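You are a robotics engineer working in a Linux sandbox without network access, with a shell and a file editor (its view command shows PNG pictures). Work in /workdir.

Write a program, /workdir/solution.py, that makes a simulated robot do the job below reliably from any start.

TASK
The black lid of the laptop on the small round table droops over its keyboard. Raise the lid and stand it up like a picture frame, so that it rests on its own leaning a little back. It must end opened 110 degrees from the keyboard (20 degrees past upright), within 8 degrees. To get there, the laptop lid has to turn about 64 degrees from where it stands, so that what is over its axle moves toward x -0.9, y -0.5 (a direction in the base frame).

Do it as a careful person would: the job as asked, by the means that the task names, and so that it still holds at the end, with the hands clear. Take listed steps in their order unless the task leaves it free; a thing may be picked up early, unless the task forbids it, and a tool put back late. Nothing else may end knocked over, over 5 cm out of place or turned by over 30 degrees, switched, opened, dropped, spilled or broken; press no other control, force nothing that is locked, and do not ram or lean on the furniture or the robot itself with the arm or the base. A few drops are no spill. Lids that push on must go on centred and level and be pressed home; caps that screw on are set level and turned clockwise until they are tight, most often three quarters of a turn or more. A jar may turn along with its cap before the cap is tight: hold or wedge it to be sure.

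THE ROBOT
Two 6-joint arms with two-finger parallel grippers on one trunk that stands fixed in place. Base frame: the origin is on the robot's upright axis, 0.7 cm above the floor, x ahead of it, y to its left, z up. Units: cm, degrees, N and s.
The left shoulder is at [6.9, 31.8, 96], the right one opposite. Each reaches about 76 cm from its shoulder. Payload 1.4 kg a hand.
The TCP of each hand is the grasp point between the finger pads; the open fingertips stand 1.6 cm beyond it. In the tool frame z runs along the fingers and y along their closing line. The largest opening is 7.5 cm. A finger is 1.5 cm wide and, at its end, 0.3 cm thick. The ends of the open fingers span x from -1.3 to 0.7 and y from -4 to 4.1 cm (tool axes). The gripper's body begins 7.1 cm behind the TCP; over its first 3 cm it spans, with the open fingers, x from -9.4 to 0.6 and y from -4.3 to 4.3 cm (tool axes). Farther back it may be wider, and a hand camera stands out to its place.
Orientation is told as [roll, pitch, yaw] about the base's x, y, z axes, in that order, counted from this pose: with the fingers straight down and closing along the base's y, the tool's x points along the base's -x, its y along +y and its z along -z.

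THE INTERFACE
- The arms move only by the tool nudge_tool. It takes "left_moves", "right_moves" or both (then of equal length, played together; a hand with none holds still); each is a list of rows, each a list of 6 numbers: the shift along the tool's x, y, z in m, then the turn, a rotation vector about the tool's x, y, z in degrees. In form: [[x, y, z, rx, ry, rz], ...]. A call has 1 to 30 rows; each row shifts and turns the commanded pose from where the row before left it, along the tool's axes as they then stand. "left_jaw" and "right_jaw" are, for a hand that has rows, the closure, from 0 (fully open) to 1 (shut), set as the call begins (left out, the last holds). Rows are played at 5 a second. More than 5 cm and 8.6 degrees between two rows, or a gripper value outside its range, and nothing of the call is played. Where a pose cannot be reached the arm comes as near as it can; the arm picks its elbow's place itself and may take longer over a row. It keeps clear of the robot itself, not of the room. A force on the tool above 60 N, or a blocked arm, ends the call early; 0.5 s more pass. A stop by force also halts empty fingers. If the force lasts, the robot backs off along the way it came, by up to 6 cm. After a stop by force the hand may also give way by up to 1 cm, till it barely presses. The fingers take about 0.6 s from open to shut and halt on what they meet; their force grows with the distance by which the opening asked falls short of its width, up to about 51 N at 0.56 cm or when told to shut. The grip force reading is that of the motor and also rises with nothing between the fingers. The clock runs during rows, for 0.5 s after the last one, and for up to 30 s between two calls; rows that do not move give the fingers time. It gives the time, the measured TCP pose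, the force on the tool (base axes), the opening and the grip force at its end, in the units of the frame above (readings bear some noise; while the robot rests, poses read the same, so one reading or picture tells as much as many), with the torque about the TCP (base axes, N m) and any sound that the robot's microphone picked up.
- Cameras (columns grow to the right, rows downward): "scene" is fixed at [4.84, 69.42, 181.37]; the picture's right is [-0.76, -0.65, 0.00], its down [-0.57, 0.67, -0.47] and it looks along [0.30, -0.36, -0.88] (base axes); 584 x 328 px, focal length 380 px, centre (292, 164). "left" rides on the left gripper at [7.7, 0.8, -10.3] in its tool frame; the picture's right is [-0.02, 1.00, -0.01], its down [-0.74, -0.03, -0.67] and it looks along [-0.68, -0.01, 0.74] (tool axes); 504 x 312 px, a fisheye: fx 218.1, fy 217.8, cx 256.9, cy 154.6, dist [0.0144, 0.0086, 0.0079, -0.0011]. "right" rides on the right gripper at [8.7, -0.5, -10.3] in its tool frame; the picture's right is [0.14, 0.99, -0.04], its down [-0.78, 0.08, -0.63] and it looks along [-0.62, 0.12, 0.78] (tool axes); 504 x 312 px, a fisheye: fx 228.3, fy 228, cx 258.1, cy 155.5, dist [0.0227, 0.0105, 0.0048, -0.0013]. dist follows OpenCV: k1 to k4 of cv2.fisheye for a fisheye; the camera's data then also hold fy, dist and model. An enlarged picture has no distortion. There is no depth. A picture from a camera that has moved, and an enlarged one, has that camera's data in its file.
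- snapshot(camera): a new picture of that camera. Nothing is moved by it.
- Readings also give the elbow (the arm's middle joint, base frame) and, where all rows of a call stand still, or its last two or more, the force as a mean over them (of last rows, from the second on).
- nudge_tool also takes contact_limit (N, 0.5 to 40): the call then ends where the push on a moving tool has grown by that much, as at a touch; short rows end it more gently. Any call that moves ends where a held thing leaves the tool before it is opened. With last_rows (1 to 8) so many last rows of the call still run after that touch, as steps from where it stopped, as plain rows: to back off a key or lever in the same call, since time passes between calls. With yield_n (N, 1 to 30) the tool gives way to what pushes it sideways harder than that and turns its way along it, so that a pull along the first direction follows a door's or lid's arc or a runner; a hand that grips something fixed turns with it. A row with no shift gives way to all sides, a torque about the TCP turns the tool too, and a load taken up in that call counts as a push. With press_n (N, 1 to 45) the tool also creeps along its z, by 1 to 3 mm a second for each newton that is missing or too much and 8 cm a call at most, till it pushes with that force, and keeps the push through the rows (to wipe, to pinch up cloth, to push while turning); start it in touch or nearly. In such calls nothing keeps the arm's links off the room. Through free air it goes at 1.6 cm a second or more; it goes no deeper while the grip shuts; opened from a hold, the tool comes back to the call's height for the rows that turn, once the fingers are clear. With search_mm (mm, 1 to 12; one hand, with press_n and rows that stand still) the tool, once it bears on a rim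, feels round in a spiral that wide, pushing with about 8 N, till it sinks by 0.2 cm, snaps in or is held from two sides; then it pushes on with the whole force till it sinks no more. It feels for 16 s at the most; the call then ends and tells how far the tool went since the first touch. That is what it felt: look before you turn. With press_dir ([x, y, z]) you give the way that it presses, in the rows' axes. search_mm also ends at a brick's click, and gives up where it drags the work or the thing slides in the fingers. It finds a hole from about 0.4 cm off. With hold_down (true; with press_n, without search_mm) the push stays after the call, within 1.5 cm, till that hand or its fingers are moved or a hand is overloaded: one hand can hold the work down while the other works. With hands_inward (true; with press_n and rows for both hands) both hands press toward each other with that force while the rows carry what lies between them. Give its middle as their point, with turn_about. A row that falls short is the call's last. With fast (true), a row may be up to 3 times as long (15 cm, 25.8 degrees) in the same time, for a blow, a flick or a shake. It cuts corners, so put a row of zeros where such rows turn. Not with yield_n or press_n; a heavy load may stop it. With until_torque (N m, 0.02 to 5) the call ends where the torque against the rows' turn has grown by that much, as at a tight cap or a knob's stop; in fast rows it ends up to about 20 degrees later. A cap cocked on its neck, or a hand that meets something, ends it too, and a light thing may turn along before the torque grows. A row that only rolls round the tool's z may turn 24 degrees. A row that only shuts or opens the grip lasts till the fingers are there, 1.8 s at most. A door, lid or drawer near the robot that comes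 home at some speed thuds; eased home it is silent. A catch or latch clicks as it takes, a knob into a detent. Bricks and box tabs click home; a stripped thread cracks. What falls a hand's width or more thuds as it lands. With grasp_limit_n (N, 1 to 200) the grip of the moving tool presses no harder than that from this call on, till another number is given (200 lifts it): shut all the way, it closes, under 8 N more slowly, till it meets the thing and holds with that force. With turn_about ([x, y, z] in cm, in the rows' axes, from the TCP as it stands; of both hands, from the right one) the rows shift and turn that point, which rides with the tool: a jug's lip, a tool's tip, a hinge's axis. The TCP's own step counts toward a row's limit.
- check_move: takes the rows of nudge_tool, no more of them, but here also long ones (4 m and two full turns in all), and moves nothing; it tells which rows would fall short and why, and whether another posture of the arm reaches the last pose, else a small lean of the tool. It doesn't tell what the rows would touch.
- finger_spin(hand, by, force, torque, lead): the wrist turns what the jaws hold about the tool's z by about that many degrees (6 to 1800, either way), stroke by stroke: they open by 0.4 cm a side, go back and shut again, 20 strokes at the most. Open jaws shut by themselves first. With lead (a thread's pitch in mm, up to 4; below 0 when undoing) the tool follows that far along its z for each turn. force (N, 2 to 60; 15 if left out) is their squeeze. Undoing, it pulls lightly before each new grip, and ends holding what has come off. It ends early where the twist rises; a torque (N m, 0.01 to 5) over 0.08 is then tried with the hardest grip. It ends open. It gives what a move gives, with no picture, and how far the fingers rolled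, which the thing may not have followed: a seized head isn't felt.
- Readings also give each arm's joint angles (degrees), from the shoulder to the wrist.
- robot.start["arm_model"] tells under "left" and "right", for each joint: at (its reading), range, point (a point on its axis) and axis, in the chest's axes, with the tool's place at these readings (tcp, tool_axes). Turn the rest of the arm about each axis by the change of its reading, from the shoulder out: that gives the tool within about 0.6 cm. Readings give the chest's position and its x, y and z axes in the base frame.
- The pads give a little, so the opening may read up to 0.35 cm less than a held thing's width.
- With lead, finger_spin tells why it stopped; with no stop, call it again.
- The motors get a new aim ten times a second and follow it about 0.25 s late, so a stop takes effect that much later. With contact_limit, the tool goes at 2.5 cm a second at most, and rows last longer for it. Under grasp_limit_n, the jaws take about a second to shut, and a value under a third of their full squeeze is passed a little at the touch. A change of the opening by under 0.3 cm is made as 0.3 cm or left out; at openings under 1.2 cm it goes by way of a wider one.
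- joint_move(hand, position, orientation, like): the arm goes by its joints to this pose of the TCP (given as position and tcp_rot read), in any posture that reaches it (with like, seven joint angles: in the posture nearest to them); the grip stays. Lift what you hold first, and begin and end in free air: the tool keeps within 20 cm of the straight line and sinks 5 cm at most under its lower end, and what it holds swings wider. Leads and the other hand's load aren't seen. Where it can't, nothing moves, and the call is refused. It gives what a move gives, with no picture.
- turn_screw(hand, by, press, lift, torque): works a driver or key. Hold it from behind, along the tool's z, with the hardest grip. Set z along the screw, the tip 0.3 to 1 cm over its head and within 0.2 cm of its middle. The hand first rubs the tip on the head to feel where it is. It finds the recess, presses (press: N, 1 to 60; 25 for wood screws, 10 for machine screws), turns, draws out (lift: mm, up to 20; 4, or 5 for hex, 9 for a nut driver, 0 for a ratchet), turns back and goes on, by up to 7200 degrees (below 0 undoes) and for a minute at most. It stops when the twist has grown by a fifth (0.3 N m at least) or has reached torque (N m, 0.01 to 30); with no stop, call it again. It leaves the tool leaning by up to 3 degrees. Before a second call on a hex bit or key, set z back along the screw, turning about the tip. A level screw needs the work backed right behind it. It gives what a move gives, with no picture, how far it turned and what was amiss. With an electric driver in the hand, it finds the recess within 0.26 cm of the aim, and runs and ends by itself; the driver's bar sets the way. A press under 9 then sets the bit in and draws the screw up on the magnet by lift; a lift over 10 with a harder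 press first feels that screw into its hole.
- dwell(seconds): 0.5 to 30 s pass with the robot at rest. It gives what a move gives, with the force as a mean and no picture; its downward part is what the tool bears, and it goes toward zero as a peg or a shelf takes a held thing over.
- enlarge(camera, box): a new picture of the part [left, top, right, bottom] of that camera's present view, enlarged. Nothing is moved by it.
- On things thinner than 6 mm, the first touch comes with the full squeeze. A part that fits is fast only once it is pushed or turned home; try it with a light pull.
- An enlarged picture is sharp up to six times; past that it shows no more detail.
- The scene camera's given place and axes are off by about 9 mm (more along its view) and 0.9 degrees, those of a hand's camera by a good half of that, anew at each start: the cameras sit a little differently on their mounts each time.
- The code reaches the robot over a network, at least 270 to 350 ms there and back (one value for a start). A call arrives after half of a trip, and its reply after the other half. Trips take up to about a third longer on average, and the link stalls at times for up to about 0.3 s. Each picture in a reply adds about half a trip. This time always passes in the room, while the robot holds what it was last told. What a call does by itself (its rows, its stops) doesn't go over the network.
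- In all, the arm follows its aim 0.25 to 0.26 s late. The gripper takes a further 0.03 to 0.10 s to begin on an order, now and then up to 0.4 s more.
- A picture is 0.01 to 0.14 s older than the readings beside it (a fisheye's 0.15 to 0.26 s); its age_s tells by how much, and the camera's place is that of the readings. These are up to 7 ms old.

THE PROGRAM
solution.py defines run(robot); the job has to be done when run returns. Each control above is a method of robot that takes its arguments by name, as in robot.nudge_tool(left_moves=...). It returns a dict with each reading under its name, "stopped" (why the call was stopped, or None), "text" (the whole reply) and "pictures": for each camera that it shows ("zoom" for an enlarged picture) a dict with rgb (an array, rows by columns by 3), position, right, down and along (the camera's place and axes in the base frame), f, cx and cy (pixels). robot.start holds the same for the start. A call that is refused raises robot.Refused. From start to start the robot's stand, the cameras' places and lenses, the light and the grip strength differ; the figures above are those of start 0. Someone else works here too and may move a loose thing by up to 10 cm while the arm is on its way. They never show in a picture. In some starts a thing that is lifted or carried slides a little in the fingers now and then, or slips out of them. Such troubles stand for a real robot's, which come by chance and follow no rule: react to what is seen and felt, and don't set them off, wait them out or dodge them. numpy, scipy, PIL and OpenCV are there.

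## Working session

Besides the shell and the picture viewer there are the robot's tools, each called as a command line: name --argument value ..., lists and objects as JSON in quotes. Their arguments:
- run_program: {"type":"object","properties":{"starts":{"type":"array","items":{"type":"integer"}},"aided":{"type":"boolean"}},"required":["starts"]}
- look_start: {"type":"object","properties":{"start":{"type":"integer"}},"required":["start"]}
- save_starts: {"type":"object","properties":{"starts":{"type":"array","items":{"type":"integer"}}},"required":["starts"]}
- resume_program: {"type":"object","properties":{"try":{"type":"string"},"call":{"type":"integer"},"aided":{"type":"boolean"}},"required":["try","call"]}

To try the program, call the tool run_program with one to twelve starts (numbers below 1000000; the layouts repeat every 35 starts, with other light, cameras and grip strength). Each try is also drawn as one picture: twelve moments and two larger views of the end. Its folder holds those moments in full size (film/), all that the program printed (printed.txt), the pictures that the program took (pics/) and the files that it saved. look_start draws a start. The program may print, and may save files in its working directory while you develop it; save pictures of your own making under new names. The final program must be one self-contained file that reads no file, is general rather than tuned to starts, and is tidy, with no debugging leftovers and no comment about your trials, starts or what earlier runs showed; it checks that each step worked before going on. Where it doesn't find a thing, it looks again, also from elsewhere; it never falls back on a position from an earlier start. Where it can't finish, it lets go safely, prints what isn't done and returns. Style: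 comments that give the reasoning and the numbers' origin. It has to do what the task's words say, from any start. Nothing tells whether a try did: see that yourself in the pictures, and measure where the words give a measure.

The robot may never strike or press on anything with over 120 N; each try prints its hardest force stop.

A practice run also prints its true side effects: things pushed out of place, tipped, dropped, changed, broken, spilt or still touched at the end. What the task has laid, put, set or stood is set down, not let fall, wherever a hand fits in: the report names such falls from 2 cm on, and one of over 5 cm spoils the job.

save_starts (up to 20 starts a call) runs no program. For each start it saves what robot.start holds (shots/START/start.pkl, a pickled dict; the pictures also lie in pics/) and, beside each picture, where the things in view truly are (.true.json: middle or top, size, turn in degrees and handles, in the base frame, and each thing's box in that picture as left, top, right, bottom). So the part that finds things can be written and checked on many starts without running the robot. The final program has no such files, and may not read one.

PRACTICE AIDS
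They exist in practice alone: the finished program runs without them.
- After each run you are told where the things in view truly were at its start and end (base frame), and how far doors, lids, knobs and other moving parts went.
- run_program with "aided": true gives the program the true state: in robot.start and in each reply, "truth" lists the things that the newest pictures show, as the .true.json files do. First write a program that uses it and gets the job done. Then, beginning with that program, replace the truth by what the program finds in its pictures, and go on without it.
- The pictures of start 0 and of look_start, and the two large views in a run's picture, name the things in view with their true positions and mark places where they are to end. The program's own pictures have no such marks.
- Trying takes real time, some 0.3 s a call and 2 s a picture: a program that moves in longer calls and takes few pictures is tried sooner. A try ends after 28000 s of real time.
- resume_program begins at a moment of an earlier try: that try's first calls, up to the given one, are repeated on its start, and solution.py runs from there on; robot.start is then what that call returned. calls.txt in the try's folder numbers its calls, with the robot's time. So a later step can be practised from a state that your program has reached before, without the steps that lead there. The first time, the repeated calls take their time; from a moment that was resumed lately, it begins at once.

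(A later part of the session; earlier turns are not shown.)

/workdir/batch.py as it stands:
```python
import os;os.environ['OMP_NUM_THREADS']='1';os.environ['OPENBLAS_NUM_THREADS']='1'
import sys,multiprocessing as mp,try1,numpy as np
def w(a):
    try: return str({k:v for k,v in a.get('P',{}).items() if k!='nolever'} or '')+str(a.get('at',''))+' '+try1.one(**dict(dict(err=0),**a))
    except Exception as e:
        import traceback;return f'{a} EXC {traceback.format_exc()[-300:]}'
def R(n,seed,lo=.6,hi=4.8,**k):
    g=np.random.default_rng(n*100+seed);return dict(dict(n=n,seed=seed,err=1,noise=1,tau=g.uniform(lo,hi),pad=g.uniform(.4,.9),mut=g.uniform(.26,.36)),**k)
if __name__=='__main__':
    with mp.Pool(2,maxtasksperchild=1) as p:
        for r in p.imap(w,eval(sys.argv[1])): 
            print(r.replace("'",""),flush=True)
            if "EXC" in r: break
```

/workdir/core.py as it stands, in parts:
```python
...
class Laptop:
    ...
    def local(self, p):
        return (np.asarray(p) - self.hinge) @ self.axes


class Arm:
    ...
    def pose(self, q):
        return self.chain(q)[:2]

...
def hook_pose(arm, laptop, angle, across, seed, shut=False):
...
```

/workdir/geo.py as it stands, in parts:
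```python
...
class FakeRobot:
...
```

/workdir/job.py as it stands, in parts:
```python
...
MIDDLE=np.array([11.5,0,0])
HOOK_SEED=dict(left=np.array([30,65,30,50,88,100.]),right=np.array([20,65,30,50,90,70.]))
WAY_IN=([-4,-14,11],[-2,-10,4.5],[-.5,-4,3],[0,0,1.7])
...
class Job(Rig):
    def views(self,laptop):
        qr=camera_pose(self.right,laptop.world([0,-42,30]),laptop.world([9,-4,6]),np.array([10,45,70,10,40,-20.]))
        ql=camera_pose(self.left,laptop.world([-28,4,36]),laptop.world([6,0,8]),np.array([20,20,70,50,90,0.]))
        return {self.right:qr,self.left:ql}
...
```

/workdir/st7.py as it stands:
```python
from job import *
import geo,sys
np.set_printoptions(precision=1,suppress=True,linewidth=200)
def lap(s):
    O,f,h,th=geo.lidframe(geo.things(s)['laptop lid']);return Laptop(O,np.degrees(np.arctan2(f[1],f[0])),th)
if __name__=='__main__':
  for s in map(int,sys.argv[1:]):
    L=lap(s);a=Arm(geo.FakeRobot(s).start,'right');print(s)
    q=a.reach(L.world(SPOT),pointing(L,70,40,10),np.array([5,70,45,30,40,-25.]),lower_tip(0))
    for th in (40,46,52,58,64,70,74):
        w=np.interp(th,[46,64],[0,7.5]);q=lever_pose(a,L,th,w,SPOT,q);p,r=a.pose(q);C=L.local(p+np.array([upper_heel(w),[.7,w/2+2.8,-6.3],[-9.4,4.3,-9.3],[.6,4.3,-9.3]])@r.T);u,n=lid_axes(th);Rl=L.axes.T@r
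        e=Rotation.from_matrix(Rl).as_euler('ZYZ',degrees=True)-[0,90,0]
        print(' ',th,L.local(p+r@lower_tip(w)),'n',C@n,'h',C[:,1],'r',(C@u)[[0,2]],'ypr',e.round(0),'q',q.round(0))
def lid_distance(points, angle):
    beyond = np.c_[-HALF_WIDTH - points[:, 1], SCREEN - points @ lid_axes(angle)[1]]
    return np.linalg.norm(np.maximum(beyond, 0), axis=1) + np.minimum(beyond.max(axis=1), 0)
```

run_program --starts '[10,12,16]' --aided true

```text
start 10: the program ran to its end; ended at 363 s after 216 calls; force stops 0; side effects: bottle tipped; parts carton tipped; laptop was pushed out of place; screw box was pushed out of place; bottle was pushed out of place; parts carton was pushed out of place; picture: runs/031_start10/film.png
truly, at the start (base frame, cm): laptop lid middle [63.5, 1.9, 84.4], turned to 51.0 degrees (shut 0.0, open 130.0); parts carton middle [53.9, 34.1, 78.6], turned 126.0 degrees; parts box lid middle [56.4, 24.5, 78.6], turned 101.0 degrees; small parts box middle [56.4, 24.5, 76.3], turned 101.0 degrees; small screwdriver middle [31.6, 15.4, 74.5], turned -86.0 degrees; adapter lead middle [65.2, -19.7, 74.2]; small screwdriver middle [38.2, 3.6, 74.5], turned 146.0 degrees; water bottle middle [72.3, 26.3, 87.5], turned 123.0 degrees; bottle cap middle [72.3, 26.3, 102.3], turned 123.0 degrees; laptop middle [68.3, 1.4, 74.6], turned 174.0 degrees
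truly, at the end (base frame, cm): laptop lid middle [53.3, 21.5, 85.9], turned to 107.3 degrees (shut 0.0, open 130.0); adapter lead middle [64.0, -1.6, 75.1]; small screwdriver middle [38.6, 3.4, 74.5], turned 128.0 degrees; usb adapter middle [65.6, -8.5, 74.9], turned 33.0 degrees; laptop cable plug middle [64.6, 5.0, 74.7], turned 175.0 degrees; small screwdriver middle [31.6, 15.5, 74.5], turned -86.0 degrees; laptop power key middle [61.7, 33.1, 75.5], slid to -0.0 (shut 0.0, open 0.1); usb cable middle [80.6, -4.2, 74.9]; laptop middle [68.6, 20.2, 74.6], turned 175.0 degrees
truly, parts that move: laptop lid turns from 0 (shut) to 130 (open) degrees: 51 at the start, 50.7 to 107.3 on the way, 107.3 at the end; laptop power key slides from 0 (shut) to 1 (open) mm: -0 at the start, -0 to -0 on the way, -0 at the end
T 29.0 between th 58.9 d(0.2 0.8) yaw -2.3|between th 58.5 d(-2.2 16.3) yaw -13.6|between th 97.9 d(-8.0 16.5) yaw -1.7|between th 104.7 d(-10.6 17.6) yaw 2.3|between th 106.8 d(-12.4 18.2) yaw 5.8|end th 106.8 d(-12.4 18.2) yaw 5.8|between th 107.1 d(-6.7 19.8) yaw -8.7|between th 107.3 d(-1.5 18.7) yaw 0.6

start 12: the program ran to its end; ended at 269 s after 152 calls; force stops 0; side effects: bottle was pushed out of place; screw box was pushed out of place; laptop was pushed out of place; usb cable was pushed out of place; laptop lid is still touched; picture: runs/031_start12/film.png
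truly, at the start (base frame, cm): laptop lid middle [63.2, -3.7, 85.3], turned to 62.1 degrees (shut 0.0, open 130.0); parts carton middle [60.1, 29.1, 78.1], turned 84.0 degrees; parts box lid middle [58.9, 18.2, 78.3], turned 109.0 degrees; small screwdriver middle [33.4, 11.7, 74.3], turned -48.0 degrees; small parts box middle [58.9, 18.2, 76.0], turned 109.0 degrees; adapter lead middle [65.4, -25.7, 74.0]; laptop cable plug middle [64.7, -19.7, 74.4], turned 170.0 degrees; small screwdriver middle [39.8, -2.2, 74.3], turned 116.0 degrees; water bottle middle [70.2, 20.7, 87.2], turned 85.0 degrees; bottle cap middle [70.2, 20.7, 102.1], turned 85.0 degrees; laptop middle [69.8, -4.8, 74.4], turned 170.0 degrees
truly, at the end (base frame, cm): laptop lid middle [57.0, 11.7, 85.4], turned to 64.0 degrees (shut 0.0, open 130.0); laptop cable plug middle [58.4, -4.3, 74.4], turned 169.0 degrees; adapter lead middle [58.6, -10.7, 74.8]; usb adapter middle [62.9, -15.9, 74.7], turned 65.0 degrees; laptop middle [63.9, 10.4, 74.4], turned 169.0 degrees; usb cable middle [77.4, -6.1, 74.6]; parts box lid middle [49.5, 22.7, 78.3], turned 168.0 degrees; small parts box middle [49.5, 22.7, 76.0], turned 168.0 degrees; usb plug middle [90.4, 2.8, 74.0], turned 55.0 degrees; small screwdriver middle [39.8, -2.2, 74.3], turned 116.0 degrees; parts carton middle [60.1, 29.1, 78.1], turned 83.0 degrees; water bottle middle [71.4, 28.4, 87.2], turned 90.0 degrees; bottle cap middle [71.4, 28.4, 102.1], turned 90.0 degrees; small screwdriver middle [33.4, 11.7, 74.3], turned -48.0 degrees
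truly, parts that move: laptop lid turns from 0 (shut) to 130 (open) degrees: 62.1 at the start, 61.5 to 64 on the way, 64 at the end; laptop power key slides from 0 (shut) to 1 (open) mm: -0 at the start, -0 to -0 on the way, -0 at the end
HALTED stopped in row 3 (left hand): the held thing left the tool; the commanded pose is now the measured one
T 35.0 between th 62.2 d(-0.1 -0.0) yaw 0.6|between th 61.9 d(0.8 12.7) yaw 0.6|between th 63.7 d(-9.3 13.7) yaw -1.8|between th 62.4 d(-8.3 14.2) yaw -1.2

start 16: the program ran to its end; ended at 433 s after 241 calls; force stops 0; side effects: bottle tipped; screw box tipped; parts carton tipped; parts carton was pushed out of place; screw box was pushed out of place; bottle was pushed out of place; picture: runs/031_start16/film.png
truly, at the start (base frame, cm): laptop lid middle [63.4, -2.0, 84.5], turned to 61.0 degrees (shut 0.0, open 130.0); parts carton middle [55.9, 29.8, 78.0], turned 131.0 degrees; parts box lid middle [58.1, 19.6, 77.7], turned 104.0 degrees; small parts box middle [58.1, 19.6, 75.4], turned 104.0 degrees; small screwdriver middle [38.1, 11.0, 73.7], turned -33.0 degrees; small screwdriver middle [38.0, -2.8, 73.7], turned 144.0 degrees; adapter lead middle [65.8, -23.9, 73.3]; water bottle middle [75.8, 18.2, 86.6], turned 66.0 degrees; bottle cap middle [75.8, 18.2, 101.5], turned 66.0 degrees; usb cable middle [76.7, -14.4, 73.7]; laptop middle [69.8, -2.9, 73.8], turned 171.0 degrees
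truly, at the end (base frame, cm): laptop lid middle [33.7, 22.5, 84.9], turned to 109.3 degrees (shut 0.0, open 130.0); small screwdriver middle [37.9, 11.0, 73.7], turned -31.0 degrees; usb adapter middle [58.8, 2.1, 74.2], turned 41.0 degrees; adapter lead middle [55.0, 8.4, 74.3]; small screwdriver middle [38.0, -2.8, 73.7], turned 144.0 degrees; laptop cable plug middle [52.3, 14.5, 73.8], turned -154.0 degrees; laptop middle [47.8, 29.5, 73.8], turned -154.0 degrees; usb cable middle [76.3, 0.4, 73.9]
truly, parts that move: laptop lid turns from 0 (shut) to 130 (open) degrees: 61 at the start, 58.9 to 109.3 on the way, 109.3 at the end; laptop power key slides from 0 (shut) to 1 (open) mm: -0 at the start, -0 to -0 on the way, -0 at the end
HALTED the arms went slack
T 30.0 between th 61.1 d(0.1 0.3) yaw 0.0|between th 60.3 d(1.1 13.3) yaw -1.8|between th 59.9 d(-4.6 10.6) yaw 20.2|between th 59.6 d(-12.3 25.2) yaw 1.7|between th 95.7 d(-18.1 22.6) yaw 20.2|between th 97.2 d(-21.8 23.0) yaw 27.2|between th 109.3 d(-24.5 22.2) yaw 35.2|end th 109.3 d(-24.5 22.2) yaw 35.2
```

```bash
cd /workdir; cat > st17.py <<'E'
from st7 import *
np.set_printoptions(precision=0)
for s,th in ((8,55),(34,55),(12,62),(17,52),(11,52),(25,61),(33,52)):
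    L=lap(s);L.angle=th;j=Job(geo.FakeRobot(s));V=j.views(L)
    for a in (j.left,j.right):
        q,sk=hook_pose(a,L,th,0,HOOK_SEED[a.side]);p,r=a.pose(q);print(s,a.side,q,'skew %.0f'%sk,'cam',L.local(p+r@[9,0,-11.8]),'z',r[:,2]@L.axes*10,'view',V[a],L.local(a.pose(V[a])[0]))
E
python st17.py
```

```text
8 left [33. 75. 24. 24. 96. 99.] skew 91 cam [-1. -8. 23.] z [ 8. -1. -5.] view [43. 31. 48. 70. 99. 19.] [-17.   3.  30.]
8 right [ 18.  60.  89. -80. 115.  78.] skew -36 cam [ 1.  8. 18.] z [9. 1. 3.] view [-17.  26.  68.  70.  54. -77.] [  1. -28.  25.]
34 left [ 23.  71.  24.  42.  92. 100.] skew 77 cam [ 1. -8. 26.] z [ 7. -1. -7.] view [34. 23. 61. 67. 99. 16.] [-16.   3.  31.]
34 right [ 25. 101.  24. -76. 102.  67.] skew -13 cam [ 1.  7. 13.] z [7. 2. 6.] view [ -4.  38.  53.  70.  55. -69.] [  1. -29.  26.]
12 left [ 27.  70.  24.  42.  94. 103.] skew 71 cam [-1. -8. 27.] z [ 7. -1. -7.] view [ 38.  29.  52.  70. 100.  20.] [-16.   3.  31.]
12 right [ 24.  68.  77. -80. 110.  76.] skew -38 cam [-2.  7. 18.] z [9. 2. 4.] view [ -9.  35.  56.  70.  54. -76.] [  1. -29.  25.]
17 left [ 31.  70.  24.  46.  90. 104.] skew 77 cam [ 2. -7. 26.] z [ 6. -2. -8.] view [ 46.  22.  60.  70. 103.  24.] [-16.   3.  31.]
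17 right [ 23.  56.  97. -80. 118.  80.] skew -37 cam [ 2.  8. 18.] z [10.  1.  3.] view [-15.  20.  75.  70.  54. -78.] [  2. -28.  25.]
11 left [27. 72. 24. 38. 93. 98.] skew 84 cam [ 2. -8. 24.] z [ 7. -1. -7.] view [36. 23. 58. 70. 97. 13.] [-16.   3.  31.]
11 right [ 25.  73.  69. -80. 119.  72.] skew -28 cam [ 2.  8. 17.] z [9. 1. 4.] view [ -8.  28.  64.  70.  56. -66.] [  2. -29.  26.]
25 left [ 31.  71.  24.  38.  94. 101.] skew 76 cam [-2. -8. 26.] z [ 7. -1. -7.] view [41. 30. 50. 70. 99. 17.] [-16.   3.  31.]
25 right [ 22.  59.  90. -80. 116.  77.] skew -42 cam [-1.  8. 19.] z [9. 2. 3.] view [-14.  28.  65.  70.  54. -73.] [  2. -29.  26.]
33 left [ 24.  73.  24.  35.  94. 100.] skew 86 cam [ 1. -8. 24.] z [ 7. -1. -7.] view [35. 25. 55. 70. 99. 17.] [-16.   3.  31.]
33 right [ 23. 100.  24. -77. 103.  68.] skew -10 cam [ 3.  7. 13.] z [7. 2. 7.] view [ -6.  35.  55.  70.  55. -72.] [  1. -29.  25.]
```

```bash
cd /workdir; sed -i 's/right=np.array(\[20,65,30,50,90,70.\])/right=np.array([20,65,30,50,90,-60.])/' job.py; python st17.py | grep right;  python batch.py "[dict(n=n,tau=t,pad=.5) for n in (34,12,8,17) for t in (3.8,5)]" | sed 's/pad 0.5//' | cut -c1-330
```

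```text
8 right [ 18.  66.  24.  54.  83. -59.] skew 61 cam [  7. -13.  21.] z [ 4.  4. -8.] view [-17.  26.  68.  70.  54. -77.] [  1. -28.  25.]
34 right [ 27.  71.  24.  36.  82. -62.] skew 73 cam [  7. -14.  20.] z [ 5.  6. -7.] view [ -4.  38.  53.  70.  55. -69.] [  1. -29.  26.]
12 right [ 26.  68.  24.  46.  86. -61.] skew 62 cam [  4. -13.  22.] z [ 5.  4. -7.] view [ -9.  35.  56.  70.  54. -76.] [  1. -29.  25.]
17 right [ 21.  62.  31.  56.  78. -57.] skew 58 cam [  9. -13.  21.] z [ 3.  5. -8.] view [-15.  20.  75.  70.  54. -78.] [  2. -28.  25.]
11 right [ 24.  68.  24.  44.  80. -57.] skew 68 cam [  8. -14.  19.] z [ 4.  6. -7.] view [ -8.  28.  64.  70.  56. -66.] [  2. -29.  26.]
25 right [ 21.  66.  24.  54.  81. -57.] skew 54 cam [  5. -13.  22.] z [ 4.  5. -8.] view [-14.  28.  65.  70.  54. -73.] [  2. -29.  26.]
33 right [ 24.  70.  25.  37.  80. -63.] skew 76 cam [  8. -15.  19.] z [ 5.  6. -7.] view [ -6.  35.  55.  70.  55. -72.] [  1. -29.  25.]
 34 tau 3.8 |lev 60 (-0.2 0.1) y-0|dre 60 (-10.7 0.1) y-0|pul 106 (-11.3 0.4) y1|ope 107 (-11.3 0.4) y1|end 107 (-2.6 0.0) y1 tilt 2 lead 37 t 221  
 34 tau 5 |lev 52 (-0.6 0.5) y-1|dre 52 (-9.4 0.4) y-3|pul 54 (-15.1 1.2) y0|ope 95 (-21.5 1.6) y5|end 95 (-2.6 -0.2) y2 tilt 5 lead 37 t 383  
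 12 tau 3.8 |lev 62 (-0.1 0.0) y-0|dre 62 (-11.9 -1.1) y-1|pul 107 (-12.3 -0.9) y0|ope 107 (-12.3 -0.9) y0|end 107 (-2.1 -1.2) y-3 tilt 0 lead 37 t 178  
 12 tau 5 |lev 62 (-0.1 0.0) y-0|dre 62 (-11.9 -1.2) y-1|pul 106 (-12.8 -0.7) y1|ope 107 (-12.7 -0.7) y1|end 107 (-2.1 -0.8) y2 tilt 0 lead 37 t 216  
 8 tau 3.8 |lev 57 (-0.2 -0.1) y-1|dre 57 (-12.5 -0.8) y-1|pul 98 (-15.5 -0.2) y1|ope 106 (-15.4 -0.1) y1|end 106 (-2.4 -0.5) y-3 tilt 3 lead 37 t 336  
 8 tau 5 |lev 58 (-0.2 -0.1) y-1|dre 58 (-12.4 -0.6) y-1|pul 94 (-16.7 0.1) y1|ope 99 (-16.9 0.5) y3|end 99 (-1.8 -1.2) y-4 tilt 6 lead 38 t 364  
 17 tau 3.8 |lev 58 (-0.2 -0.1) y-1|dre 58 (-12.4 -0.6) y-1|pul 109 (-12.7 -0.5) y-1|ope 109 (-12.7 -0.5) y-1|end 109 (-2.4 -0.4) y3 tilt 4 lead 39 t 196  
 17 tau 5 |lev 50 (-0.5 -0.3) y-2|dre 50 (-12.6 -0.7) y-2 tilt 8 lead 44 t 128  stopped (left hand): the arm was blocked
```

```bash
cd /workdir && ls -lt | head -50 && wc -l core.py job.py aided.py sim.py && cat core.py
```

```text
total 276
-rw-r--r--  1 agent agent 10633 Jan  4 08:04 job.py
-rw-r--r--  1 agent agent   400 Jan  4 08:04 st17.py
drwxr-xr-x 63 agent agent  4096 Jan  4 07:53 runs
drwxr-xr-x  2 agent agent  4096 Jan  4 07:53 __pycache__
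-rw-r--r--  1 agent agent  8348 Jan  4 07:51 core.py
-rw-r--r--  1 agent agent   771 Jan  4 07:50 batch.py
-rw-r--r--  1 agent agent  1341 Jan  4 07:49 try1.py
-rw-r--r--  1 agent agent  8665 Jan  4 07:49 job_ratchet.py
-rw-r--r--  1 agent agent   961 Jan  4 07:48 st16.py
-rw-r--r--  1 agent agent  8366 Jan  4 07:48 core_v3.py
-rw-r--r--  1 agent agent  9364 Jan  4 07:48 job_v3.py
-rw-r--r--  1 agent agent  1158 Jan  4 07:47 st15.py
-rw-r--r--  1 agent agent 10353 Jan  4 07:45 sim.py
-rw-r--r--  1 agent agent  2192 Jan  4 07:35 solution.py
-rw-r--r--  1 agent agent  1117 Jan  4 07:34 an2.py
-rw-r--r--  1 agent agent  1242 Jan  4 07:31 exp6.py
-rw-r--r--  1 agent agent   941 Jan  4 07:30 an1.py
-rw-r--r--  1 agent agent  2192 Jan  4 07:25 aided.py
-rw-r--r--  1 agent agent  1035 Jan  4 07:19 st14.py
drwxr-xr-x  2 agent agent  4096 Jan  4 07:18 pics
-rw-r--r--  1 agent agent   330 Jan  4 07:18 t.py
-rw-r--r--  1 agent agent  1214 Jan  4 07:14 exp4.py
-rw-r--r--  1 agent agent   765 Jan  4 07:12 st13.py
-rw-r--r--  1 agent agent   997 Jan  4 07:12 st12.py
-rw-r--r--  1 agent agent  7670 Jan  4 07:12 core_hook.py
-rw-r--r--  1 agent agent  7472 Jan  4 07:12 job_hook.py
drwxr-xr-x 42 agent agent  4096 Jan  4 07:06 shots
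drwxr-xr-x  3 agent agent  4096 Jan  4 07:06 start0
-rw-r--r--  1 agent agent   835 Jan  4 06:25 exp5.py
-rw-r--r--  1 agent agent  7776 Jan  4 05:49 core_old.py
-rw-r--r--  1 agent agent  6451 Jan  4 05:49 job_old.py
-rw-r--r--  1 agent agent   449 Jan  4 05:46 st11.py
-rw-r--r--  1 agent agent  1149 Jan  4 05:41 exp3.py
-rw-r--r--  1 agent agent   519 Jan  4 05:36 st10.py
-rw-r--r--  1 agent agent  1072 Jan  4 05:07 st7.py
-rw-r--r--  1 agent agent  2165 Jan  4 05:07 st8.py
-rw-r--r--  1 agent agent   904 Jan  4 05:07 st9.py
-rw-r--r--  1 agent agent  3162 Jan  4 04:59 exp2.py
-rw-r--r--  1 agent agent  1592 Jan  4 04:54 st6.py
-rw-r--r--  1 agent agent   551 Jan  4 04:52 st5.py
-rw-r--r--  1 agent agent  1484 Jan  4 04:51 st4.py
-rw-r--r--  1 agent agent  4594 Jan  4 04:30 lib.py
-rw-r--r--  1 agent agent  3128 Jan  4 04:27 exp1.py
-rw-r--r--  1 agent agent  2769 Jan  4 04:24 lever.py
-rw-r--r--  1 agent agent  2461 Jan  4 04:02 study3.py
-rw-r--r--  1 agent agent  1016 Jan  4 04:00 rect.py
-rw-r--r--  1 agent agent  1490 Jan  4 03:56 study2.py
-rw-r--r--  1 agent agent  1310 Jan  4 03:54 study1.py
-rw-r--r--  1 agent agent  1846 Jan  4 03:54 geo.py
  214 core.py
  171 job.py
   35 aided.py
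  129 sim.py
  549 total
import numpy as np
from scipy.optimize import least_squares
from scipy.spatial.transform import Rotation

UP = np.array([0., 0., 1.])
JOINTS = [0, 1, 3, 4, 5, 6]
STIFFNESS = np.array([80., 80., 80., 10., 10., 10.])
FLEX = 0.075
MAX_STRAIN = 37.5
LID_LENGTH, HALF_WIDTH, SCREEN, BACK = 22.3, 14.8, 0.13, 0.83
GOAL = 110.


def turn(axis, angle):
    x, y, z = axis
    k = np.array([[0, -z, y], [z, 0, -x], [-y, x, 0]])
    return np.eye(3) + np.sin(angle) * k + (1 - np.cos(angle)) * k @ k


def degrees_of(rotation):
    return Rotation.from_matrix(rotation).as_rotvec(degrees=True)


def lid_axes(angle):
    c, s = np.cos(np.radians(angle)), np.sin(np.radians(angle))
    return np.array([c, 0, s]), np.array([-s, 0, c])


class Laptop:
    def __init__(self, hinge, yaw, angle):
        self.hinge, self.yaw, self.angle = np.array(hinge, float), yaw, angle
        self.axes = turn(UP, np.radians(yaw))

    def world(self, p):
        return self.hinge + np.asarray(p) @ self.axes.T

    def local(self, p):
        return (np.asarray(p) - self.hinge) @ self.axes


class Arm:
    def __init__(self, start, side):
        self.side = side
        model = start['arm_model'][side]
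        chest, axes = np.array(start['chest position']), np.array(start['chest axes'])
        self.at = np.array(model['at'])[JOINTS]
        self.points = np.array(model['point'])[JOINTS] @ axes + chest
        self.axes = np.array(model['axis'])[JOINTS] @ axes
        self.axes /= np.linalg.norm(self.axes, axis=1)[:, None]
        self.tcp = np.array(model['tcp']) @ axes + chest
        self.tool = Rotation.from_matrix((np.array(model['tool_axes']) @ axes).T).as_matrix()
        self.low, self.high = np.array(model['range'])[JOINTS].T + [[8], [-8]]
        self.low[2] = 24
        self.high[3] -= 10
        self.high[5] += 5
        self.aim = self.at.copy()
        self.read(start)

    def read(self, reply):
        self.joints = np.array(reply[self.side + '_joint angles'])[JOINTS]
        self.width = reply[self.side + '_width']
        self.force = np.array(reply[self.side + '_contact_force'])
        self.torque = np.array(reply[self.side + '_wrist_torque'])

    def chain(self, q):
        rot, shift, points, axes = np.eye(3), np.zeros(3), [], []
        for point, axis, angle in zip(self.points, self.axes, np.radians(q - self.at)):
            points.append(rot @ point + shift)
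            axes.append(rot @ axis)
            step = turn(axis, angle)
            shift, rot = shift + rot @ (point - step @ point), rot @ step
        return rot @ self.tcp + shift, rot @ self.tool, np.array(points), np.array(axes)

    def pose(self, q):
        return self.chain(q)[:2]

    def bent(self):
        return self.joints - FLEX * (self.aim - self.joints)

    def solve(self, errors, seed, hold=0.01):
        fit = least_squares(lambda q: np.r_[errors(q), hold * (q - seed)], np.clip(seed, self.low + .1, self.high - .1),
                            bounds=(self.low, self.high), xtol=1e-4, ftol=1e-4)
        return fit.x

    def reach(self, point, rot, seed, on_tool=(0, 0, 0)):
        def errors(q):
            p, r = self.pose(q)
            return np.r_[p + r @ on_tool - point, 0.1 * degrees_of(rot.T @ r)]
        return self.solve(errors, seed, 0.001)

    def shifted(self, q, shift):
        p, r = self.pose(q)
        return self.reach(p + shift, r, q)

    def lead(self, q, point, force, moment=(0, 0, 0)):
        _, _, points, axes = self.chain(q)
        torques = np.sum(axes * (np.cross((point - points) / 100, force) + moment), axis=1)
        return np.degrees(torques / STIFFNESS) * (1 + FLEX)

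    def strain(self, q):
        (p0, r0), (p1, r1) = self.pose(self.joints), self.pose(q)
        return np.linalg.norm(p1 - p0) + np.linalg.norm(degrees_of(r0.T @ r1)) / 2

    def share(self, q, lead):
        return next((scale for scale in np.linspace(1, 0, 41) if self.strain(q + scale * lead) <= MAX_STRAIN), 0.)

    def went_slack(self):
        lead = (self.aim - self.joints)[1]
        borne = -self.lead(self.joints, self.pose(self.joints)[0], self.force, self.torque)[1]
        return lead > 7 and borne < .3 * lead

    def capped(self, q, lead):
        return q + self.share(q, lead) * lead


class Halted(Exception):
    pass


class Rig:
    def __init__(self, robot):
        self.robot = robot
        self.left, self.right = Arm(robot.start, 'left'), Arm(robot.start, 'right')

    def move(self, goals, jaws=None, step=3., wait=0, **options):
        count = 1
        while True:
            paths = {arm: [arm.pose(arm.aim + (q - arm.aim) * k / count) for k in range(count + 1)] for arm, q in goals.items()}
            rows = {arm: [[*(r0.T @ (p1 - p0) / 100), *degrees_of(r0.T @ r1)] for (p0, r0), (p1, r1) in zip(path, path[1:])]
                    for arm, path in paths.items()}
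            every = np.vstack(list(rows.values()))
            longest = max(100 * np.linalg.norm(every[:, :3], axis=1).max(), np.linalg.norm(every[:, 3:], axis=1).max() / 2.2)
            if longest <= step:
                break
            count = max(count + 1, int(count * longest / step))
        for arm, opening in (jaws or {}).items():
            options[arm.side + '_jaw'] = float(np.clip(1 - opening / 7.5, 0, 1))
        for first in range(0, count + wait, 30):
            moves = {arm.side + '_moves': np.array(r + [[0.] * 6] * wait)[first:first + 30].tolist() for arm, r in rows.items()}
            reply = self.robot.nudge_tool(**moves, **options)
            for arm in (self.left, self.right):
                arm.read(reply)
            if reply['stopped']:
                break
        for arm, q in goals.items():
            arm.aim = q
        if reply['stopped'] or any(arm.went_slack() for arm in goals):
            for arm in goals:
                arm.aim = arm.joints + np.clip(FLEX * (arm.aim - arm.joints), -2, 2)
            raise Halted(reply['stopped'] or 'the arms went slack')


# ---------------------------------------------------------------- hand shape
def lower_tip(opening):
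    return np.array([0.7, -opening / 2 - 0.25, 1.6])


# stage, opening, yaw, pitch, roll
LEVER = np.array([[0, 0, 74, 26, 68], [2, 0, 76, 36, 32], [3, 0, 82, 39, 13], [4, 4, 85, 39, 12], [5, 7.5, 86, 39, 11], [6, 7.5, 88, 42, 2]])


def lever_pose(arm, laptop, stage, spot, seed):
    opening, yaw, pitch, roll = (np.interp(stage, LEVER[:, 0], column) for column in LEVER.T[1:])
    wanted = pointing(laptop, yaw, pitch, roll)

    def errors(q):
        p, r = arm.pose(q)
        return np.r_[2 * (p + r @ lower_tip(opening) - laptop.world(spot)), 30 * (r[2, 1] - wanted[2, 1]),
                     [5, 5, 10] * (r[:, 2] - wanted[:, 2]), 3 * max(0, 2.4 - (r @ ([9, 0, -11.8] - lower_tip(opening)))[2])]
    return arm.solve(errors, seed, 0.002), opening


P = dict(depth=3.5, cone=17, j4=56, pinch=9)


def skew_of(rot, laptop, angle):
    along, normal = lid_axes(angle)
    pad = rot[:, 1] @ laptop.axes
    return np.degrees(np.arctan2(-pad @ along, pad @ normal))


def bite(skew, shut):
    skew = np.radians(np.clip(skew, 5, 76))
    depth = min(P['depth'], 7.5 / np.tan(skew) - .7 / np.sin(skew))
    opening = 7.5 + shut * (depth * np.tan(skew) + .7 / np.cos(skew) - 7.5)
    return np.array([-.3, -opening / 2, 1.6 - depth])


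def hook_pose(arm, laptop, angle, across, seed, shut=False):
    along, normal = lid_axes(angle)
    edge = LID_LENGTH * along + SCREEN * normal + [0, across, 0]

    def errors(q):
        p, r = arm.pose(q)
        skew = skew_of(r, laptop, angle)
        off = laptop.local(p + r @ bite(skew, shut)) - edge
        return np.r_[[10, 2, 10] * off, 30 * r[:, 1] @ laptop.axes[:, 1],
                     .05 * (skew - 15), 3 * r[:, 2] @ laptop.axes[:, 1], .5 * max(0, q[3] - P['j4'])]
    q = arm.solve(errors, seed)
    return q, skew_of(arm.pose(q)[1], laptop, angle)


def pointing(laptop, yaw, pitch, roll):
    down = Rotation.from_euler('ZYZ', [laptop.yaw + yaw, 90 + pitch, roll], degrees=True)
    return down.as_matrix()


def camera_pose(arm, eye, target, seed):
    def errors(q):
        p, r = arm.pose(q)
        camera = p + r @ [8.2, 0, -10.3]
        sight = (target - camera) @ r
        return np.r_[.3 * (camera - eye), 40 * (sight / np.linalg.norm(sight) - [-.36, 0, .93]), 5 * r[2, 1]]
    return arm.solve(errors, seed)
```

```bash
cd /workdir && cat job.py && cat aided.py
```

```text
from core import *
LOG=lambda *a,**k:None
SPOT=np.array([14.5,-11,0])
TIP=np.array([0,0,1.6])
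MIDDLE=np.array([11.5,0,0])
HOOK_SEED=dict(left=np.array([30,65,30,50,88,100.]),right=np.array([20,65,30,50,90,-60.]))
WAY_IN=([-4,-14,11],[-2,-10,4.5],[-.5,-4,3],[0,0,1.7])
P.update(across=-8,ts=2.0,hmax=27,aim=36,c0=.55,c1=.45,near=61,dmax=7,heavy=99,shut=52)
class Job(Rig):
    def views(self,laptop):
        qr=camera_pose(self.right,laptop.world([0,-42,30]),laptop.world([9,-4,6]),np.array([10,45,70,10,40,-20.]))
        ql=camera_pose(self.left,laptop.world([-28,4,36]),laptop.world([6,0,8]),np.array([20,20,70,50,90,0.]))
        return {self.right:qr,self.left:ql}
    def stop_pose(self,laptop,p):
        return self.left.reach(laptop.world(p),pointing(laptop,*((-20,32) if laptop.angle<85 else (-5,28)),90),np.array([35,60,90,-30,97,-85.]),TIP)
    def tip(self,laptop):
        p,r=self.right.pose(self.right.bent())
        return laptop.local(p+r@lower_tip(self.right.width))
    def press(self,laptop,q,force,opening=0):
        p,r=self.right.pose(q)
        return self.right.capped(q,self.right.lead(q,p+r@lower_tip(opening),laptop.axes@force))
    def seat(self,laptop,stage=0,lift=0):
        return lever_pose(self.right,laptop,stage,self.spot+lift*UP,np.array([5,70,45,20,45,25.]))[0]
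    def enter(self,laptop):
        left,right=self.left,self.right;self.spot=SPOT
        q=self.seat(laptop)
        way=[right.shifted(q,laptop.axes@d) for d in WAY_IN]
        self.move({right:way[0]},{right:0})
        self.move({right:way[1]},step=2)
        self.look('near')
        self.move({right:way[2]},step=2)
        self.move({right:way[3]},step=1.5)
        self.move({right:self.press(laptop,q,[0,0,-10])},step=1.5,wait=1)
        self.spot=np.r_[SPOT[:2],self.tip(laptop)[2]]
        LOG(self,'seated',z=self.spot[2]*10,f=self.tip(laptop)[0]*10)
    def behind(self,laptop,h):
        for p,step in(([-12,h+2,10],3),([-4,h,3],2),([-2.5,h,0],2),([-2.5,h,-2.5],1.5)): self.move({self.left:self.stop_pose(laptop,p)},{self.left:0},step=step)
    def lever(self,laptop):
        left,right,spot=self.left,self.right,self.spot
        self.behind(laptop,-10)
        stop=self.stop_pose(laptop,[0,-10,-1.4]);rear=laptop.world([0,-10,-1.4]);peak=0
        def stroke(stages):
            nonlocal peak
            heave,trim=0.,np.zeros(3);k=waited=0;q=self.seat(laptop,stages[0])
            while waited<12:
                q,opening=lever_pose(right,laptop,stages[k],spot,q)
                on_tool=[-9.4,max(4.3,opening/2+2.8),-7]
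                p,r=right.pose(q);tip,heel=p+r@lower_tip(opening),p+r@on_tool
                f,_,z=laptop.local(heel);normal=laptop.axes@[-z,0,f]/np.hypot(f,z)
                trim[2]=-12-.7*heave
                lead=right.lead(q,tip,laptop.axes@trim)+right.lead(q,heel,heave*normal);share=right.share(q,lead);heave*=share
                self.move({right:q+share*lead,left:stop+left.lead(stop,rear,laptop.axes@[max(2,.85*heave-4),0,-4])},{right:opening},step=1.5,wait=1,grasp_limit_n=200)
                p,r=right.pose(right.bent());lag=(heel-p-r@on_tool)@normal;off=self.tip(laptop)-spot
                LOG(self,'lever',s=stages[k]*100,heave=heave,sh=share*100,lag=lag*10,f=off[0]*10,h=off[1]*10,z=off[2]*10)
                peak=max(peak,heave)
                heave=max(0,heave+np.clip(3*lag,-4,3))
                if stages[k]>1: trim=np.clip(trim-.5*(off-[1.3*lag,0,0]),-6,6)
                waited+=1 if share==1 else 4
                if off[2]>1.2 or heave>P['hmax'] or k==len(stages)-1 and lag<.5: break
                if lag<.8 and k<len(stages)-1: k,waited=k+1,0
            return stages[k]
        first=np.interp(laptop.angle,[46,54,62],[1.6,2.8,3.6])
        self.move({right:self.seat(laptop,min(first,3),.7),left:stop},step=2)
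        stage=stroke(np.r_[6:first:-.2][::-1])
        self.move({right:self.press(laptop,self.seat(laptop,max(2,stage-1.5)),[0,0,-4],6),left:self.stop_pose(laptop,[-2.5,-10,0])},step=2)
        self.move({right:self.seat(laptop,2,1.5),left:self.stop_pose(laptop,[-12,-6,10])},{right:0},step=2)
        self.move({right:self.seat(laptop,lift=1.5)},step=2)
        return stage<5.5
    def leave(self,laptop):
        for d in ([0,-3,3],[-2,-15,10]): self.move({self.right:self.right.shifted(self.seat(laptop),laptop.axes@d)},step=2)
        self.move(self.views(laptop),{self.left:0,self.right:0})
    def straddle(self,left,laptop,across):
        q,skew=hook_pose(left,laptop,laptop.angle,across,HOOK_SEED[left.side])
        r=left.pose(q)[1];side=-r[:,1]*2
        self.move({left:left.shifted(q,side-8*r[:,2]+2*UP)},{left:7.5})
        self.look('hook')
        self.move({left:left.shifted(q,side-3*r[:,2])},step=2)
        self.move({left:left.shifted(q,side+.5*r[:,2])},step=1.5)
        return q,skew
    def unhook(self,left,shut=0):
        q=left.bent();r=left.pose(q)[1];side=-r[:,1]*2*(1-shut)
        self.move({left:q},step=2,grasp_limit_n=8)
        self.move({left:left.shifted(q,side-1*r[:,2])},{left:7.5},step=2,wait=2,grasp_limit_n=200)
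        self.move({left:left.shifted(q,side-8*r[:,2]+2*UP)},step=2);LOG(self,'off')
    def drag(self,laptop,way):
        left=min((self.left,self.right),key=lambda arm:hook_pose(arm,laptop,laptop.angle,0,HOOK_SEED[arm.side])[1]+8*(arm is self.right))
        if left is self.right: self.move({self.left:camera_pose(self.left,laptop.world([-30,26,38]),laptop.world([0,0,8]),np.array([20,20,70,50,90,0.]))})
        q,skew=self.straddle(left,laptop,0)
        for d in np.linspace(0,way,int(way/1.5)+2):
            there=Laptop(laptop.world([-d,-.12*d,0]),laptop.yaw,laptop.angle)
            q,skew=hook_pose(left,there,laptop.angle,0,q);p,r=left.pose(q)
            self.move({left:q+left.lead(q,p+r@bite(skew,False),laptop.axes@[-4 if d else -2,0,-4])},step=1.2)
            LOG(self,'drag',d=d*10,s=skew)
        self.unhook(left)
        if left is self.right: self.move({left:left.shifted(left.aim,laptop.axes@[-2,-14,3])});self.move({left:self.views(there)[left]})
    def pull(self,laptop,goal,sparing):
        left,right=self.left,self.right;across=P['across'];hinge_axis=-laptop.axes[:,1]
        angle=laptop.angle;seat=self.seat(laptop)
        q,skew=self.straddle(left,laptop,across);r=left.pose(q)[1]
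        self.move({right:self.press(laptop,seat,[2,0,-26])},step=1.5)
        def felt():
            p,r=left.pose(left.bent());f,_,z=laptop.local(p+r@[-.3,-left.width/2,bite(skew,0)[2]])
            return np.degrees(np.arctan2(z,f)),np.hypot(f,z)
        self.move({left:q+left.lead(q,left.pose(q)[0],4*r[:,1]+3*r[:,2])},step=1.5,wait=1)
        first=radius=felt()[1];LOG(self,'straddled',skew=skew,est=felt()[0],r=first*10)
        torque=stuck=0;shut=0
        if angle>90: goal+=felt()[0]-angle
        for k in range(60):
            wanted=min(4,goal+1-angle)
            step=wanted*np.interp(skew,[40,65],[1,.25])
            if shut or torque>P['ts'] and skew<P['shut'] and angle<85: shut=min(1,shut+.25)
            q,skew=hook_pose(left,laptop,angle+step,across,q,shut)
            along,normal=lid_axes(angle+step);p,r=left.pose(q);pad=bite(skew,shut);span=np.hypot(2*pad[1],1.6-pad[2])/100
            near=np.clip(np.interp(skew,[35,55,68],[P['c0'],P['c1'],0])*(torque-1.5)/span,3,40)*(shut==1)
            force=(torque-near*span)*100/LID_LENGTH
            for cone in range(P['cone'],36,3):
                inward=2+max((force+near+3)*np.tan(np.radians(skew+step-cone)),.7*force)+np.clip(6*(radius-first),0,6)
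                push=force*normal-inward*along
                lead=left.lead(q,p+r@pad,laptop.axes@push,near*span*hinge_axis);share=left.share(q,lead)
                if share==1: break
            grip=((force+2*near)*np.cos(np.radians(skew))+inward*np.sin(np.radians(skew)))/2
            hold=self.press(laptop,seat,[np.clip(-.45*push[0]+2,0,7.5),0,-30])
            self.move({left:q+share*lead,right:hold},{left:0 if shut==1 else -2*pad[1]},step=1.5,wait=1,grasp_limit_n=float(max(8,grip)) if shut==1 else 200)
            before,(angle,radius)=angle,felt()
            LOG(self,'pull',c=cone,j4=left.aim[3],s=skew,T=torque*10,I=inward,F=force,Q=near,est=angle,r=radius*10,z=10*(self.tip(laptop)-self.spot)[2])
            torque=np.clip(share*torque+np.clip(.16*(.8*wanted-angle+before),-.55,.15 if 0<shut<1 else .55),0,6.5)
            stuck=stuck+1 if angle-before<.5 and (share<1 or torque==6.5) else 0
            if goal-angle<1 or stuck>=3 or abs(radius-LID_LENGTH)>3.5 or sparing and torque>np.interp(skew,[45,52,70],[7,3.3,2.2]): break
        self.unhook(left,shut)
        self.move({right:self.press(laptop,seat,[0,0,-2])},step=2)
        self.move({right:self.seat(laptop,lift=1.5)})
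        return goal-angle>8
    def restore(self,laptop,home):
        left=self.left
        f,h,_=home.local(laptop.world(MIDDLE))-MIDDLE+[1.5,.7,0]
        ahead=min(-f,6);heading=np.clip(-h/max(-f,5)*2,-.12,.12)*(-f>6)
        swing=heading+np.radians(home.yaw-laptop.yaw)
        h=np.clip(-250*swing/max(ahead,1),-12,12);way=ahead*(1+h*h/300)
        self.behind(laptop,h)
        for f in np.linspace(0,way,int(way)+2):
            q=self.stop_pose(laptop,[f,h+f*h*11.5/(300+h*h),-1.2])
            self.move({left:q+left.lead(q,left.pose(q)[0],laptop.axes@[4,0,-2])},step=1)
        LOG(self,'restored',h=h,way=way*10)
        self.move({left:self.stop_pose(laptop,[way-5,h,1.5])},step=2)
        self.move({left:self.stop_pose(laptop,[way-14,h+2,8])})
def run(robot,look):
    job=Job(robot);left,right=job.left,job.right
    job.look=lambda tag:look(job,tag)
    laptop=job.look('start')
    job.move(job.views(laptop),{left:0,right:0})
    home=laptop=job.look('views')
    def again(tag):
        job.move({left:job.views(laptop)[left]});LOG(job,tag);return job.look('between')
    def drawn(): return MIDDLE[0]-home.local(laptop.world(MIDDLE))[0]
    def skew(): return hook_pose(left,laptop,laptop.angle,P['across'],HOOK_SEED['left'])[1]
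    job.enter(laptop);stiff=False
    if skew()>48 and laptop.angle<64:
        stiff=job.lever(laptop);laptop=again('levered')
    for k in range(P.get('tries',5)):
        if laptop.angle>GOAL-3.5: break
        way=min(12-drawn(),(skew()-P['aim'])/2.5)
        if stiff and way>2.5:
            job.leave(laptop);job.drag(laptop,way);laptop=again('drew');way=0
            job.enter(laptop)
        stiff|=job.pull(laptop,GOAL-4*(laptop.angle<90),way>2.5);laptop=again('pulled')
    job.leave(laptop)
    laptop=job.look('end');LOG(job,'open')
    for k in range(5):
        if drawn()<3: break
        job.restore(laptop,home);laptop=again('back')
    LOG(job,'end')
import sys; sys.path.insert(0,'/workdir')
import pickle, numpy as np, job, core
from lib import truth, lidframe
def run(robot):
    data=[];first={};lines=[];short=[];forces=[]
    def look(j,tag):
        got=None
        if tag=='start': rs=[robot.start]
        else: rs=[robot.snapshot(camera=c) for c in {'near':['right','left'],'hook':['left']}.get(tag,['scene','left','right'])]
        for r in rs:
            got=truth(r,'laptop lid') or got
        data.append(dict(tag=tag,pics={c:p for r in rs for c,p in r['pictures'].items()},lid=got,joints=(j.left.joints,j.right.joints),aims=(j.left.aim,j.right.aim),widths=(j.left.width,j.right.width),things=[r.get('truth') for r in rs]))
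        pickle.dump(data,open('data.pkl','wb'))
        if not got: return None
        O,f,h,th=lidframe(got);L=core.Laptop(O,np.degrees(np.arctan2(f[1],f[0])),th);first.setdefault('L',L)
        d=first['L'].local(O);s=f'{tag} th {th:.1f} d({d[0]:.1f} {d[1]:.1f}) yaw {L.yaw-first["L"].yaw:.1f}'
        lines.append(s)
        if tag in('between','end'):short.append(s)
        return L
    def log(j,tag,**k):
        if tag=='pull':forces.append(k['T'])
        lines.append(tag+' '+' '.join('%s %.0f'%x for x in k.items())+' w%.1f %.1f'%(j.left.width,j.right.width)+f' F {j.left.force.round(0)} {j.right.force.round(0)}')
    job.LOG=log;moves=[];old=core.Rig.move
    class Spy:
        def __getattr__(s,n): return getattr(robot,n)
        def nudge_tool(s,**kw):
            r=robot.nudge_tool(**kw);moves[-1]['calls'].append((kw,{k:v for k,v in r.items() if k not in('pictures','truth')}));return r
    def move(self,goals,*a,**k):
        self.robot=Spy();moves.append(dict(before={x.side:(x.aim.copy(),x.joints.copy()) for x in(self.left,self.right)},goals={x.side:q for x,q in goals.items()},calls=[],line=len(lines)));return old(self,goals,*a,**k)
    core.Rig.move=move
    try: job.run(robot,look)
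    except core.Halted as x: print('HALTED',x)
    finally:
        pickle.dump((({k:v for k,v in robot.start.items() if k!='pictures'}),moves),open('moves.pkl','wb'))
        print('T',np.round(np.median(forces or [0])),'|'.join(short));open('log.txt','w').write('\n'.join(lines)+'\n')
```

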